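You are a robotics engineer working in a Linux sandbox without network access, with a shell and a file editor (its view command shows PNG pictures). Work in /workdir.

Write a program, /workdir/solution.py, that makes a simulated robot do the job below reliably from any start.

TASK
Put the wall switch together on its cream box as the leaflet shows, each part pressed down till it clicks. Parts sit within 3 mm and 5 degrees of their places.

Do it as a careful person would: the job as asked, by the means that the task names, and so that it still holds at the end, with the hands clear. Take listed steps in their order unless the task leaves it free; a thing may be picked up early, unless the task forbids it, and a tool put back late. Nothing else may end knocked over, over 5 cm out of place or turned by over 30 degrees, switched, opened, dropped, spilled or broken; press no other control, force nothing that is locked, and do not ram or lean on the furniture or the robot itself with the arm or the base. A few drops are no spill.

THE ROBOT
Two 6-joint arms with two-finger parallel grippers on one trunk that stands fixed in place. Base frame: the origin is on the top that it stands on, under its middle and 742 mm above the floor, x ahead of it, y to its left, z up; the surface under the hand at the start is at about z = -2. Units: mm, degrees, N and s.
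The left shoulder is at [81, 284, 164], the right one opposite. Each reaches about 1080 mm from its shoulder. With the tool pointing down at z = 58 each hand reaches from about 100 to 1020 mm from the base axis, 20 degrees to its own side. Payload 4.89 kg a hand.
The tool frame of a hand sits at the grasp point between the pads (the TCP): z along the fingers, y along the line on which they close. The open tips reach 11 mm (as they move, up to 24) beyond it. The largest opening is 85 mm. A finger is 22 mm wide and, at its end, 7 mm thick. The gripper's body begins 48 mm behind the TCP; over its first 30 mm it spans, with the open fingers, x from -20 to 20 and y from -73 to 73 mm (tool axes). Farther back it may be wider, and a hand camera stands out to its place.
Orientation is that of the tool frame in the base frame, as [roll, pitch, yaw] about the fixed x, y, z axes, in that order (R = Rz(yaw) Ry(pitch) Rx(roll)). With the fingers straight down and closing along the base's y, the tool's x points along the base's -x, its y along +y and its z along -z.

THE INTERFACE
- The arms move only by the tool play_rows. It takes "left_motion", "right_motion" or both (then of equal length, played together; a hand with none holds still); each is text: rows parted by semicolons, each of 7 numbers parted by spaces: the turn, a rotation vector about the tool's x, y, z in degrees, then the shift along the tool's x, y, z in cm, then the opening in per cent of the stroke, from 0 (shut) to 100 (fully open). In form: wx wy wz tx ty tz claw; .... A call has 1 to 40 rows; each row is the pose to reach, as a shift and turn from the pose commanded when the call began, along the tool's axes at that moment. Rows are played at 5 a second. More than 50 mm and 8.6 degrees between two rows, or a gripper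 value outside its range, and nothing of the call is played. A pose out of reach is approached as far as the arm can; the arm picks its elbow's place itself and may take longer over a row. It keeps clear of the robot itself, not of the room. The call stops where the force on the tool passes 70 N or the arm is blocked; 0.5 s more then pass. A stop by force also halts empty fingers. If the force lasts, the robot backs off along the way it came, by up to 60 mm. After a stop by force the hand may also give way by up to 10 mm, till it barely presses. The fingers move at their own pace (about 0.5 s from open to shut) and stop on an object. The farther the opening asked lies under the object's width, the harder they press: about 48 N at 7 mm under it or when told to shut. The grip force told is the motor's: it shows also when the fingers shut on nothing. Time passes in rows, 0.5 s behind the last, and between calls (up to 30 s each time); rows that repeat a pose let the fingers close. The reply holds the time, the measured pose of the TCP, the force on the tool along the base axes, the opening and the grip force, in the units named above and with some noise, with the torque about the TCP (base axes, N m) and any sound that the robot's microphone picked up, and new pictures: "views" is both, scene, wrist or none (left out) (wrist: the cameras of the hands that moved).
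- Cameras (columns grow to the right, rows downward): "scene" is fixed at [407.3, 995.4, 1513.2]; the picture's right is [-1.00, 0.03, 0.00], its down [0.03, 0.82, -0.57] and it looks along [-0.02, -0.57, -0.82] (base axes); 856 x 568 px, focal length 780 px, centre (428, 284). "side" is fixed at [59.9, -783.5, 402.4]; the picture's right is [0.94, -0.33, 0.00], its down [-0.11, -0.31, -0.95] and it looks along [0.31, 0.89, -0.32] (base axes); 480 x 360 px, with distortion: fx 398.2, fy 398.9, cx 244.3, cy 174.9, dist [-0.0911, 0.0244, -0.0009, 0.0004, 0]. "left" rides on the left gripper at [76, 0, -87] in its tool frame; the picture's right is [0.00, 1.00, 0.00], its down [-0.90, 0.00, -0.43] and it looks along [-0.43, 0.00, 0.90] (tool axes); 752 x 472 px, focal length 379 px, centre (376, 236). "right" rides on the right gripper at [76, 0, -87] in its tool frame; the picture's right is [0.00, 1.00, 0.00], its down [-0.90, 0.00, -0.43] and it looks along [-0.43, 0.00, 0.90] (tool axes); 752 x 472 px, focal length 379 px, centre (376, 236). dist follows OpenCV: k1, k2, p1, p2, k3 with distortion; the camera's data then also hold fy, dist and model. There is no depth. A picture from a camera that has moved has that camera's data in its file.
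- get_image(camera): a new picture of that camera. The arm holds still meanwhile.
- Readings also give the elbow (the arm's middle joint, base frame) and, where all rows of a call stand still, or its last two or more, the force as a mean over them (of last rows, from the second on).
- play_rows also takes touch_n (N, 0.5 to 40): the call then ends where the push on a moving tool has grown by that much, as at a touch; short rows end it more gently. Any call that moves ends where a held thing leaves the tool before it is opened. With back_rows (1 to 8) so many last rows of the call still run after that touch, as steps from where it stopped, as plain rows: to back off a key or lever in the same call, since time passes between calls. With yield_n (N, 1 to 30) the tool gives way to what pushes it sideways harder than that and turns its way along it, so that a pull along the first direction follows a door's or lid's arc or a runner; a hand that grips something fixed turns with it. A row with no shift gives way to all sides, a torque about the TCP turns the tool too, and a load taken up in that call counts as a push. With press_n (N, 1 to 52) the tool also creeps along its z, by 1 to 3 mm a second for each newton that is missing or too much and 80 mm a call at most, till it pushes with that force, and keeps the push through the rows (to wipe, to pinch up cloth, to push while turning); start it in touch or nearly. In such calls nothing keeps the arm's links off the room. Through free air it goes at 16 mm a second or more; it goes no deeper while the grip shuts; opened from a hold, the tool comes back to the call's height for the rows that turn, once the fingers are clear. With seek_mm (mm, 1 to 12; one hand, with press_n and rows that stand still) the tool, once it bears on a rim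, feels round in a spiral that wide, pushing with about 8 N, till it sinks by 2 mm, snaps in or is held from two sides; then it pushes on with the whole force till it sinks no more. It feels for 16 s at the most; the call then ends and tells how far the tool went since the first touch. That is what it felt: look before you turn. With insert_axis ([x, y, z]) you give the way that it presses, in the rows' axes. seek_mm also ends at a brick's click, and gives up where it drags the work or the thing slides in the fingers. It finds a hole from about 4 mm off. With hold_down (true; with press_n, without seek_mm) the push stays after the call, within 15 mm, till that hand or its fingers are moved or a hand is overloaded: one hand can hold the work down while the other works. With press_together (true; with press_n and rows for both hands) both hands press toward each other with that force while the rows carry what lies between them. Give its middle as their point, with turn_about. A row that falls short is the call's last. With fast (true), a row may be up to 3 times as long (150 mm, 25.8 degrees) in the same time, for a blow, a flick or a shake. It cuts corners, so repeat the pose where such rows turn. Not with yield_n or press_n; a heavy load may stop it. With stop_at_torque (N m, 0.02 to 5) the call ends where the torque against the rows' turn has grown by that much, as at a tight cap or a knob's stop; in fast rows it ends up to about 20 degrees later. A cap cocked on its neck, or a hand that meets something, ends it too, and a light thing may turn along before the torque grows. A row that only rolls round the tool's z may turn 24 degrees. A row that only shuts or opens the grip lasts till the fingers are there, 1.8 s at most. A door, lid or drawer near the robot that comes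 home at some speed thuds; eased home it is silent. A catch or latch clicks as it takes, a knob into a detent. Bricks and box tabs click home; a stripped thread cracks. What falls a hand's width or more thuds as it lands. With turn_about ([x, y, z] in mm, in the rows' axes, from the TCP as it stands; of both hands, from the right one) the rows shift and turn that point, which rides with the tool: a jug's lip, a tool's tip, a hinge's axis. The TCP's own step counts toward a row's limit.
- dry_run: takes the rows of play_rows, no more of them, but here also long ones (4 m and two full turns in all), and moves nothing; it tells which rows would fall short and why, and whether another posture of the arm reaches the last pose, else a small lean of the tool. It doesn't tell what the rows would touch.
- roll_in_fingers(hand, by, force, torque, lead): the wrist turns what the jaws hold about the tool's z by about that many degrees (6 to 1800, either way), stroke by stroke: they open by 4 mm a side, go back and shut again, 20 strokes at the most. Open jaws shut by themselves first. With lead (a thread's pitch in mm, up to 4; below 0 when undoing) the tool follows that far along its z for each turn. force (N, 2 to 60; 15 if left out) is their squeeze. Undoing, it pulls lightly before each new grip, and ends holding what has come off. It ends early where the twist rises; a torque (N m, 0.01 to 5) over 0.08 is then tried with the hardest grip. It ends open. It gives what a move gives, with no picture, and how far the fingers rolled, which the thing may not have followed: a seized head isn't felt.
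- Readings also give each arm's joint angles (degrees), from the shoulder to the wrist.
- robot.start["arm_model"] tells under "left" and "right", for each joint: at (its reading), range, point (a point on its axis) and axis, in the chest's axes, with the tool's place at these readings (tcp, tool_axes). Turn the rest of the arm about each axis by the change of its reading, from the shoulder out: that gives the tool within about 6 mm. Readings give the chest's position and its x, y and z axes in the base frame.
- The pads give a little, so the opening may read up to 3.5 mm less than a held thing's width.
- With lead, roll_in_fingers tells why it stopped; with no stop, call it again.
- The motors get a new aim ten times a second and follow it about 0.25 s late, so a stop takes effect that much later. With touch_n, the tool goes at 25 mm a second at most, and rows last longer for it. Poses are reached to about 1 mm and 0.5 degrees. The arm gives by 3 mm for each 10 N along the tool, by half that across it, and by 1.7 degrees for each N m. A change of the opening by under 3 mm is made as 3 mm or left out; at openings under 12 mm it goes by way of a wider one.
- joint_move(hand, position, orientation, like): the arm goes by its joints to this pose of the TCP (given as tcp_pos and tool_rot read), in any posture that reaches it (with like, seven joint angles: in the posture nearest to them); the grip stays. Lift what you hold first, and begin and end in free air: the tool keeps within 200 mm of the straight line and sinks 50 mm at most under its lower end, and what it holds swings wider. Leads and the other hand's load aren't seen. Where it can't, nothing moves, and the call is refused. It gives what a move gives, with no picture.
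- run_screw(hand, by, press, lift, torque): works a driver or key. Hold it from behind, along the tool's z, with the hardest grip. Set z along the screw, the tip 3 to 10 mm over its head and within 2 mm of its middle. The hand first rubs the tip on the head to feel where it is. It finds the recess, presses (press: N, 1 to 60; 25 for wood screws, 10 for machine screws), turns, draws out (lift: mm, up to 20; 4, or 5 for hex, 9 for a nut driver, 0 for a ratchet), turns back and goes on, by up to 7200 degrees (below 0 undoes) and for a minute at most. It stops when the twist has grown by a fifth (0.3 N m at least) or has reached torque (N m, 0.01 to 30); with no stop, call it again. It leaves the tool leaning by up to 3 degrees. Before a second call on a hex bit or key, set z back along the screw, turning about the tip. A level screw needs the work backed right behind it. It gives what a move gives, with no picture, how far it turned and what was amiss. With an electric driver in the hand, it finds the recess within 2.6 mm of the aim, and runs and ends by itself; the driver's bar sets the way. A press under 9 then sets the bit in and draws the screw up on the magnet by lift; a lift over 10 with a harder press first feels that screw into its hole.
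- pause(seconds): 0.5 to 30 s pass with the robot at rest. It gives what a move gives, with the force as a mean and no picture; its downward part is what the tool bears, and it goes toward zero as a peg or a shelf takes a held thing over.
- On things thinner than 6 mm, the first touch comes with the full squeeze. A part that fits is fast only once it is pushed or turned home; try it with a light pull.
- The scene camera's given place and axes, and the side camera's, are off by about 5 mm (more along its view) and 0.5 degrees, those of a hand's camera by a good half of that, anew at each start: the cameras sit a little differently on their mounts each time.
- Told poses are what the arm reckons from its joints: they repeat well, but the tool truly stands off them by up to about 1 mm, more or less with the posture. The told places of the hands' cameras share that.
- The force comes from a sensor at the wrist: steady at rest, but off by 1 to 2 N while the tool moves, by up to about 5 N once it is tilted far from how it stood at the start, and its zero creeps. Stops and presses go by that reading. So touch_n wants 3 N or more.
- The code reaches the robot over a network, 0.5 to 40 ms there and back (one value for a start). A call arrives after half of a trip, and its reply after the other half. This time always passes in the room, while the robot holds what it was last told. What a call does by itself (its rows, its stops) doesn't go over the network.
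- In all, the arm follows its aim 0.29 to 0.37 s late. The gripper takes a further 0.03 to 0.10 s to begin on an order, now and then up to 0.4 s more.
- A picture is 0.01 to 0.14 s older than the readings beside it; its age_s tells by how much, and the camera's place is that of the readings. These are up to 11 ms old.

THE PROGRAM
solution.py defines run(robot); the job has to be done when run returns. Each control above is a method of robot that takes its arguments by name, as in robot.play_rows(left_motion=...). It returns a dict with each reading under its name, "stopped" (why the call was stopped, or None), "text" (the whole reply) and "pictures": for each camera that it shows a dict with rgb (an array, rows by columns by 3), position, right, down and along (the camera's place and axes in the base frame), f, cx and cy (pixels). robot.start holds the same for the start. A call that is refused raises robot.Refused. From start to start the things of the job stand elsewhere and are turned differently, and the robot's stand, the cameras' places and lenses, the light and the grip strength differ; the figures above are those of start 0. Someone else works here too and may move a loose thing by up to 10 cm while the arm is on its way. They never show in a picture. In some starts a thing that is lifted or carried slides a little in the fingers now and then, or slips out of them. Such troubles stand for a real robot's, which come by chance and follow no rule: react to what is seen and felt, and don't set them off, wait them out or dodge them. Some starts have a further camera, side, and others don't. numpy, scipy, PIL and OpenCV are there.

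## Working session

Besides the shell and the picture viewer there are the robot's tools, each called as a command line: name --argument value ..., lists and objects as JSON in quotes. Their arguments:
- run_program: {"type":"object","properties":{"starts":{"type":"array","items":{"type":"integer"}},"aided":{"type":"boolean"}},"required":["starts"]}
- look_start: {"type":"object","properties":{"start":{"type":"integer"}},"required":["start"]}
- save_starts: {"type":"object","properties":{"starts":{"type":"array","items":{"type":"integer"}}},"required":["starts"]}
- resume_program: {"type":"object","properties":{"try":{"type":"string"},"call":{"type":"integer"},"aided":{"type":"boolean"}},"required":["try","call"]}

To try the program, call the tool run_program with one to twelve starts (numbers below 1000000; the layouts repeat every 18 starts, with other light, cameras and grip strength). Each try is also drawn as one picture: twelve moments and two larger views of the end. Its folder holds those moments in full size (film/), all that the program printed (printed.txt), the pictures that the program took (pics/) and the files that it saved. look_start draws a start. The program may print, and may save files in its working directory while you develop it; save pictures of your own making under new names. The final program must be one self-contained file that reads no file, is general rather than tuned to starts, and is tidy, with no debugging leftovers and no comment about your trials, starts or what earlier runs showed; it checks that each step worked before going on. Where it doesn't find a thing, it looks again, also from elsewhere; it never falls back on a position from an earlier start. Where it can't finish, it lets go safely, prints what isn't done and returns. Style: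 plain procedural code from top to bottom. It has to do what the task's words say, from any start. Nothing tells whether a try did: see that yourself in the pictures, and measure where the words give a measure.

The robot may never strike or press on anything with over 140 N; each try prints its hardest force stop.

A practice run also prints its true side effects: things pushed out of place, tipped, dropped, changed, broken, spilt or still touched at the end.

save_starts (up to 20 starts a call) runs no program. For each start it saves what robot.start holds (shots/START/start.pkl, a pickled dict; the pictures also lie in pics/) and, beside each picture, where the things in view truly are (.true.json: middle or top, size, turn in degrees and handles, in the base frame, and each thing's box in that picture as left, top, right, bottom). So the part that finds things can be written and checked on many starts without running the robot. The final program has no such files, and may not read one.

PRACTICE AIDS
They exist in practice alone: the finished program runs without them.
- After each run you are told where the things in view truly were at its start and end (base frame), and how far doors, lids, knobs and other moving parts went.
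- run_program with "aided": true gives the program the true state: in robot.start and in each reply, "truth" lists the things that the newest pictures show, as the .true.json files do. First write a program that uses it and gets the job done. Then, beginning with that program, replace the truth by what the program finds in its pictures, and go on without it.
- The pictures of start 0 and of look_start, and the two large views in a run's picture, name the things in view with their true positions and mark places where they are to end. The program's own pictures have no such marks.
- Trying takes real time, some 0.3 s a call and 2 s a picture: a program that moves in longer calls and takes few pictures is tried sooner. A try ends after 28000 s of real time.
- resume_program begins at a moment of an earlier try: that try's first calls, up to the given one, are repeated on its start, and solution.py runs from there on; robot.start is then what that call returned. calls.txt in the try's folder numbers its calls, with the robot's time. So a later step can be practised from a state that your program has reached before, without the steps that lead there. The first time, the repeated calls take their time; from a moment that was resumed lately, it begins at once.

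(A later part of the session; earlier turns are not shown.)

View /workdir/dev/m1.png

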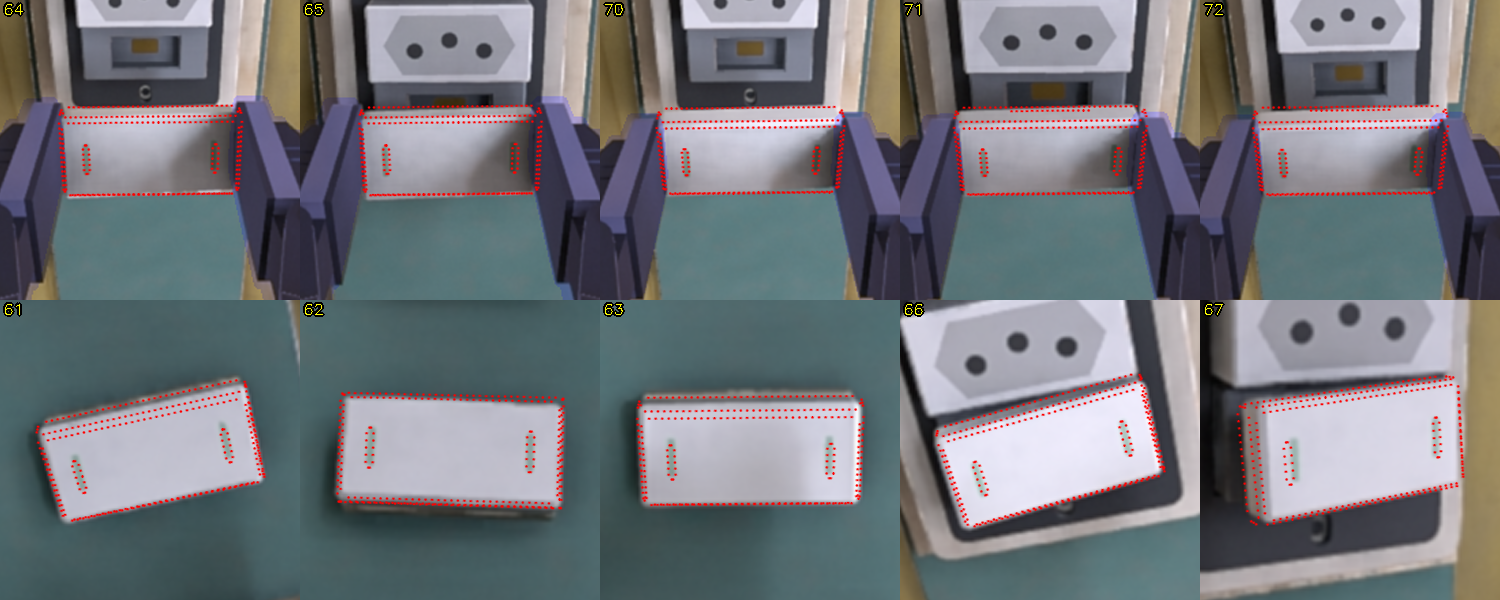

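```bash
cd /workdir && wc -l dev/src/*.py && ls dev && ls | head -50
```

```text
   84 dev/src/10_geometry.py
  135 dev/src/20_shapes.py
   83 dev/src/40_arm.py
  279 dev/src/50_vision.py
  176 dev/src/60_finding.py
  235 dev/src/70_planning.py
  296 dev/src/80_moving.py
  238 dev/src/90_task.py
 1526 total
build.sh
bumps.py
cal1.py
cal2.py
cal3.py
cap.py
cases.pkl
cases2.pkl
colstat.py
core.py
crop.py
debug.py
dimfit.py
dryF.pkl
exp_c.py
exp_common.py
exp_d.py
exp_follow.py
exp_phys.py
exp_phys2.py
exp_phys3.py
exp_seek.py
exp_survey.py
handchk.py
inject.py
inject2.py
io_.py
job63.pkl
judge.py
lg.sh
lib0.py
m1.png
m2.png
off.py
old_40_arm.py
onbox1.pkl
onbox2.pkl
replay.py
scenes.pkl
sheet.py
show.py
show_survey.py
src
src_v1
src_v2
src_v3
src_v4
sub.py
surv.py
survcal.pkl
t_54.py
t_63.py
t_box.py
t_boxplan.py
t_cases.py
t_cases2.py
t_dark.py
t_dbg.py
t_dbg2.py
t_dry.py
t_dry2.py
t_dry3.py
t_dry4.py
t_dry5.py
t_dry6.py
t_find.py
t_hold.py
t_hold2.py
t_leaf.py
t_loc.py
t_moved.py
t_ph.py
t_plan.py
t_seat.py
dev
pics
runs
shots
solution.py
start0
```

```bash
cd /workdir && cat dev/src/10_geometry.py dev/src/20_shapes.py dev/src/40_arm.py
```

```text
"""Puts the wall switch together: frame, two mechanisms, outlet, two rockers, cover.

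The hand cameras survey the bench, and the things are found by matching their edges and colours. Each part is
then measured from close by, turned upright if need be, lined up over its seat and pressed down till it clicks.
Lengths are in mm, angles in degrees, poses are 4 x 4 matrices in the base frame.
"""
import contextlib
import functools
import itertools

import cv2
import numpy as np
from scipy.spatial.transform import Rotation

# ---------------------------------------------------------------- geometry

UP = np.array([0.0, 0.0, 1.0])
SIDES = (1, -1)
inv = np.linalg.inv
norm = np.linalg.norm


def pose(turn=(0, 0, 0), at=(0, 0, 0)):
    """A pose from a rotation (vector or matrix) and a position."""
    turn = np.asarray(turn, float)
    result = np.eye(4)
    result[:3, :3] = turn if turn.ndim == 2 else cv2.Rodrigues(np.radians(turn))[0]
    result[:3, 3] = at
    return result


def yawed(angle, at=(0, 0, 0)):
    return pose((0, 0, angle), at)


def shifted(place, by):
    return pose(at=by) @ place


def apply(place, points):
    return np.asarray(points, float) @ place[:3, :3].T + place[:3, 3]


def turn_of(place):
    return Rotation.from_matrix(place[:3, :3]).as_rotvec(degrees=True)


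def angle_between(a, b):
    return np.degrees(np.arccos(np.clip(np.dot(a, b), -1, 1)))


def apart(a, b):
    """Distance and angle between two poses."""
    cosine = (np.sum(a[:3, :3] * b[:3, :3]) - 1) / 2
    return norm(a[:3, 3] - b[:3, 3]), np.degrees(np.arccos(np.clip(cosine, -1, 1)))


def remoteness(a, b):
    """How far apart two poses of a hand are, a degree counting as 2 mm."""
    return np.dot(apart(a, b), (1, 2))


def line(start, end, step=40.0, turn_step=8.0):
    """Poses along the straight way from start (left out) to end."""
    distance, angle = apart(start, end)
    count = max(1, int(np.ceil(max(distance / step, angle / turn_step))))
    turn, shift = turn_of(inv(start) @ end), end[:3, 3] - start[:3, 3]
    return [shifted(start @ pose(turn * k / count), shift * k / count) for k in range(1, count + 1)]


def grid(*axes):
    return np.array(list(itertools.product(*axes)), float)


def block(size_x, size_y, low, high, x=0.0, y=0.0):
    """An upright cuboid as its two extreme corners."""
    return [(x - size_x / 2, y - size_y / 2, low), (x + size_x / 2, y + size_y / 2, high)]


def block_skin(corners, spacing):
    """Points spread over a cuboid's surface."""
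    low, high = np.array(corners, float)
    points = grid(*[np.linspace(a, b, int(np.ceil((b - a) / spacing)) + 1) for a, b in zip(low, high)])
    return points[(np.isclose(points, low) | np.isclose(points, high)).any(1)]


# ---------------------------------------------------------------- shapes of the things

def outline(size_x, size_y, z, cut=1.0, x=0.0, y=0.0):
    """The four sides of a level rectangle, each shortened by cut at both ends."""
    a, b = size_x / 2, size_y / 2
    return ([[(x - a + cut, y + s * b, z), (x + a - cut, y + s * b, z)] for s in SIDES]
            + [[(x + s * a, y - b + cut, z), (x + s * a, y + b - cut, z)] for s in SIDES])


def cage(size_x, size_y, low, high):
    """The twelve edges of a cuboid."""
    posts = [[(x, y, low + 1), (x, y, high - 1)] for x, y in grid(SIDES, SIDES) * (size_x / 2, size_y / 2)]
    return outline(size_x, size_y, low) + outline(size_x, size_y, high) + posts


def ring(outer_x, outer_y, inner_x, inner_y, low, high):
    """Four cuboids round a rectangular hole."""
    return ([block((outer_x - inner_x) / 2, outer_y, low, high, x=s * (outer_x + inner_x) / 4) for s in SIDES]
            + [block(outer_x, (outer_y - inner_y) / 2, low, high, y=s * (outer_y + inner_y) / 4) for s in SIDES])


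def terminals(z):
    """The edges of the three square terminals on either side of a module."""
    squares = [outline(4.3, 4.3, 10 * s, 0.4, z, y) for s in SIDES for y in (-11, 0, 11)]
    return [[point[::-1] for point in side] for square in squares for side in square]


def ray_hits(points, toward, blocks, grow, start=0.0, end=1.0):
    """Whether each stretch from points + start * toward to points + end * toward meets one of the cuboids."""
    blocks = np.asarray(blocks, float)
    margin = np.maximum(grow, -0.4 * (blocks[:, 1] - blocks[:, 0]))
    toward = np.where(np.abs(toward) < 1e-9, 1e-9, toward).reshape(-1, 1, 3)
    first = (blocks[:, 0] - margin - points[:, None]) / toward
    second = (blocks[:, 1] + margin - points[:, None]) / toward
    enter, leave = np.minimum(first, second).max(2), np.maximum(first, second).min(2)
    return ((enter < leave) & (leave > start) & (enter < end)).any(1)


def thinned(items, count):
    return items[np.random.default_rng(0).permutation(len(items))[:count]]


def sphere(count):
    """Evenly spread directions."""
    height = 1 - (2 * np.arange(count) + 1) / count
    angle, radius = 2.39996 * np.arange(count), np.sqrt(1 - height ** 2)
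    return np.column_stack([radius * np.cos(angle), radius * np.sin(angle), height])


DIRECTIONS = sphere(400)
RAILS = ([(4, 44, 5, x, -18) for x in (106, 124, 161, 179)] + [(10, 85, 7, x, -5) for x in (240, 310)])
SOCKET = [(0, 17.9), (8.5, 13), (8.5, -13), (0, -17.9), (-8.5, -13), (-8.5, 13), (0, 17.9)]

# For each kind of thing: its colour, the cuboids it is made of, and the edges that a camera sees on it.
DRAWINGS = {
    "board": ("teal",
              [block(690, 110, -8, 0)] + ring(142.2, 98.6, 118, 74, 0, 10)
              + [block(width, length, 0, top, x, y) for width, length, top, x, y in RAILS],
              outline(690, 108, 0, 10) + outline(142.2, 98.6, 10)
              + [side for width, length, top, x, y in RAILS for side in outline(width, length, top, 1, x, y)]),
    "leaflet": ("white", [block(420, 297, -5, 0, y=148.5)], outline(420, 297, 0, 3, y=148.5)),
    "box": (None, ring(116, 72, 78.5, 54.5, -36, 0) + [block(116, 72, -36, -33)],
            outline(116, 72, 0, 7) + outline(78.5, 54.5, 0)),
    "frame": ("black",
              ring(104, 58, 70.6, 45.7, 6.2, 8) + ring(76.4, 52.4, 70.6, 45.7, -7.5, 7)
              + [block(1.4, 47, -7.5, 7.5, x=12 * s) for s in SIDES],
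              outline(103.9, 57.8, 7.7, 5) + outline(70.6, 45.7, 8) + outline(76.4, 52.4, -7, 2)
              + outline(70.6, 41, -7, 2)
              + [[(x, -20, z), (x, 20, z)] for x in (-12.7, -11.3, 11.3, 12.7) for z in (-7.2, 7.5)]),
    "mechanism": ("grey", [block(19, 38, -16, -3), block(22, 45, -4, 10)] + ring(22, 45, 12, 24, 8, 15.8),
                  cage(19.1, 37.7, -15.9, -3.9) + cage(21.7, 44.5, -3.8, 15.6) + outline(21.8, 44.6, 9.6)
                  + outline(12.7, 24.6, 15.6) + outline(7, 10, 9.8) + terminals(-10.7)),
    "outlet": ("white", [block(19, 38, -19.5, -7), block(22, 45, -7.8, 19.3)],
               cage(19.3, 37.8, -19.7, -7.8) + cage(21.8, 44.8, -7.7, 18.8) + terminals(-14.4)
               + [[(*a, 19.5), (*b, 19.5)] for a, b in zip(SOCKET, SOCKET[1:])]),
    "rocker": ("white", [block(12, 23, -6.5, 0), block(22, 45, -0.5, 6.2)],
               cage(22, 44.8, -0.7, 5.2) + outline(20.1, 43.1, 6.5) + cage(12, 23, -6.5, -0.7)
               + [side for s in SIDES for side in outline(8, 1.4, 6.5, 0.4, y=16 * s)]),
    "cover": ("white", ring(118, 74.2, 71.3, 45.8, -1.5, 5.8) + ring(118.4, 74.6, 114, 70, -6, 0),
              outline(118, 74.2, 5.5, 7) + outline(118.5, 74.6, -5.2, 7) + outline(71.3, 45.8, 5.5, 2)
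              + outline(71.3, 45.8, -1.5, 2)),
}


def make_shape(colour, blocks, lines):
    """Sample points on, in and just round a thing, and from which directions each of them counts."""
    blocks, lines = np.array(blocks, float), np.array(lines, float)
    middle = (lines.max((0, 1)) + lines.min((0, 1))) / 2
    radius = norm(lines - middle, axis=2).max()
    edges = []
    for a, b in lines:
        count = max(2, int(norm(b - a) / (1 + radius / 100)))
        edges += [(a + (b - a) * (k + 0.5) / count, (b - a) / norm(b - a)) for k in range(count)]
    edges, gap = np.array(edges), 2.2 + radius / 80
    inset = np.minimum(gap, 0.45 * (blocks[:, 1] - blocks[:, 0]))
    inside = np.vstack([block_skin((low + by, high - by), gap * 1.2) for (low, high), by in zip(blocks, inset)])
    rim = np.vstack([block_skin((low - gap, high + gap), gap * 1.2) for low, high in blocks])
    few, inside, rim = thinned(edges, 260), thinned(inside, 90), thinned(rim, 700)
    clear = np.array([~ray_hits(rim, toward, blocks, gap / 2, -1e4, 1e4) for toward in DIRECTIONS])
    useful = np.argsort(-clear.sum(0))[:110]
    shown = np.array([~ray_hits(few[:, 0], toward, blocks, -0.6, 0, 1e4) for toward in DIRECTIONS])
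    return {"colour": colour, "blocks": blocks, "lines": lines, "middle": middle, "radius": radius,
            "edges": edges, "along": few[:, 1].astype(np.float32),
            "corners": np.vstack([block_skin(corners, 1e4) for corners in blocks]),
            "skin": np.vstack([block_skin(corners, 4 + radius / 15) for corners in blocks]),
            "samples": np.vstack([few[:, 0], inside, rim[useful]]).astype(np.float32),
            "splits": np.cumsum([0, len(few), len(inside)]),
            "counts": np.hstack([shown, np.ones((len(DIRECTIONS), len(inside))), clear[:, useful]]).astype(np.float32)}


def fingertip(width):
    """How far the fingertips reach beyond the TCP at an opening."""
    return np.sqrt(57.15 ** 2 - (width / 2 - 5.3) ** 2) - 32.8


def hand_blocks(width):
    """The gripper with its camera as cuboids in the tool frame, the fingers first."""
    tip = fingertip(width)
    finger = [(22, 0, 6.5, tip - 38, tip - 2.5), (17, 0, 6.5, tip - 4, tip), (15, 6.5, 10.5, tip - 40, tip - 6.5),
              (15, 10.5, 13.5, tip - 40, tip - 12), (15, 0, 15, tip - 56, tip - 38), (15, 15, 21, tip - 58, tip - 42),
              (27, 19, 34, tip - 62, tip - 44), (36, 0, 14, -88, tip - 50), (27, 19, 66 - 0.4 * width, -95, tip - 60)]
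    fingers = [block(across, outer - inner, low, high, y=s * (width + inner + outer) / 2)
               for across, inner, outer, low, high in finger for s in SIDES]
    return fingers + [block(39, 86, -96, -50), block(76, 76, -150, -94), block(27, 42, -124, -80, x=-44),
                      block(36, 16, -128, -98, x=48), block(44, 36, -122, -78, x=83)]


SHAPES = {kind: make_shape(*drawing) for kind, drawing in DRAWINGS.items()}

# The robot's fixed parts: the plates under the arms, and the foot, plate and post of the mast between them.
STAND = [(np.eye(4), [block(202, 194, -12, 1, 60, 420 * s) for s in SIDES]
          + [block(110, 62, -12, 50), block(62, 110, -12, 50), block(90, 90, -12, 86), block(146, 56, 82, 108)]),
         (pose((0, -15, 0), (0, 0, 100)), [block(40, 40, 0, 900)])]
# ---------------------------------------------------------------- the arms

HANDS = {"left": 1, "right": -1}
OTHER = {"left": "right", "right": "left"}
SHOULDER = np.array([60.0, 420.0, 164.0])
UPPER_ARM, FOREARM, WRIST_ASIDE, WRIST_LINK, TOOL_LENGTH = 425.0, 392.0, 134.0, 100.0, 242.1
JOINT_LOW = np.array([-120, -85, 12, -50, 22, -170])
JOINT_HIGH = np.array([130, 100, 156, 235, 158, 170])
PARKED = np.array([55.0, -38, 88, 50, 90, 55])
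DOWN = pose((0, 180, 0))
OPEN = 85.2


def arm_axes(hand, heading):
    """The arm's pivot, the level direction it points in, and the direction of its offset."""
    side = HANDS[hand]
    cos, sin = np.cos(heading), np.sin(heading)
    return SHOULDER * (1, side, 1), np.array([cos, -side * sin, 0]), np.array([-sin, -side * cos, 0])


def arm_forward(hand, joints):
    """The tool's pose at these joint angles, and the links as (start, end, radius)."""
    q = np.radians(joints)
    pivot, ahead, aside = arm_axes(hand, q[0])
    elbow = pivot + UPPER_ARM * (np.sin(q[1]) * ahead + np.cos(q[1]) * UP)
    wrist = elbow + FOREARM * (np.sin(q[1] + q[2]) * ahead + np.cos(q[1] + q[2]) * UP)
    dip = q[1] + q[2] - q[3]
    link = np.cos(dip) * ahead - np.sin(dip) * UP
    tool_z = np.cos(q[4]) * aside - np.sin(q[4]) * (np.sin(dip) * ahead + np.cos(dip) * UP)
    tool_x = -np.cos(q[5]) * link + HANDS[hand] * np.sin(q[5]) * np.cross(tool_z, link)
    bend = wrist + WRIST_ASIDE * aside
    flange = bend + WRIST_LINK * link
    tool = pose(np.column_stack([tool_x, np.cross(tool_z, tool_x), tool_z]), flange + TOOL_LENGTH * tool_z)
    links = [(pivot - 120 * UP, pivot + 10 * UP, 68), (pivot, pivot + 160 * aside, 68),
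             (pivot + 138 * aside, elbow + 138 * aside, 58), (elbow + 172 * aside, elbow, 64),
             (elbow, wrist, 46), (wrist - 10 * aside, bend, 48), (bend - 15 * link, flange, 48),
             (flange - 20 * tool_z, flange + 130 * tool_z, 44)]
    return tool, links


def arm_inverse(hand, tool):
    """The joint angles for a tool pose, elbow up, or None if it is out of easy reach."""
    side = HANDS[hand]
    tool_x, tool_z = tool[:3, 0], tool[:3, 2]
    flange = tool[:3, 3] - TOOL_LENGTH * tool_z - SHOULDER * (1, side, 1)
    radius = np.hypot(flange[0], flange[1])
    if radius < WRIST_ASIDE + 20:
        return None
    heading = np.arctan2(-side * flange[1], flange[0]) - np.arcsin(WRIST_ASIDE / radius)
    _, ahead, aside = arm_axes(hand, heading)
    dip = np.arctan2(-tool_z @ ahead, -tool_z[2])
    link = np.cos(dip) * ahead - np.sin(dip) * UP
    wrist = flange - WRIST_LINK * link
    out, height = wrist @ ahead, wrist[2]
    cosine = (out ** 2 + height ** 2 - UPPER_ARM ** 2 - FOREARM ** 2) / (2 * UPPER_ARM * FOREARM)
    if abs(cosine) > 1:
        return None
    elbow = np.arccos(cosine)
    lift = np.arctan2(out, height) - np.arctan2(FOREARM * np.sin(elbow), UPPER_ARM + FOREARM * cosine)
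    roll = np.arctan2(-side * tool[:3, 1] @ link, -tool_x @ link)
    joints = np.degrees([heading, lift, elbow, lift + elbow - dip, np.arccos(tool_z @ aside), roll])
    return joints if ((joints > JOINT_LOW) & (joints < JOINT_HIGH)).all() else None


def swing(hand, start, end):
    """Tool poses along the way on which all joints turn evenly from start to end."""
    count = int(np.abs((end - start) * (1, 1, 1, 0.5, 0.5, 0.25)).max()) + 2
    fine = [arm_forward(hand, start + (end - start) * k / count)[0] for k in range(count + 1)]
    poses = [fine[0]]
    for before, after in zip(fine[1:], fine[2:]):
        distance, angle = apart(poses[-1], after)
        if distance > 44 or angle > 8:
            poses.append(before)
    return poses[1:] + [fine[-1]]


def tool_pose(reading, hand):
    turn = Rotation.from_euler("xyz", reading[hand + "_tool_rot"], degrees=True)
    return pose(turn.as_matrix(), reading[hand + "_tcp_pos"])


def joints_of(reading, hand):
    return np.delete(reading[hand + "_joint angles"], 2)
```

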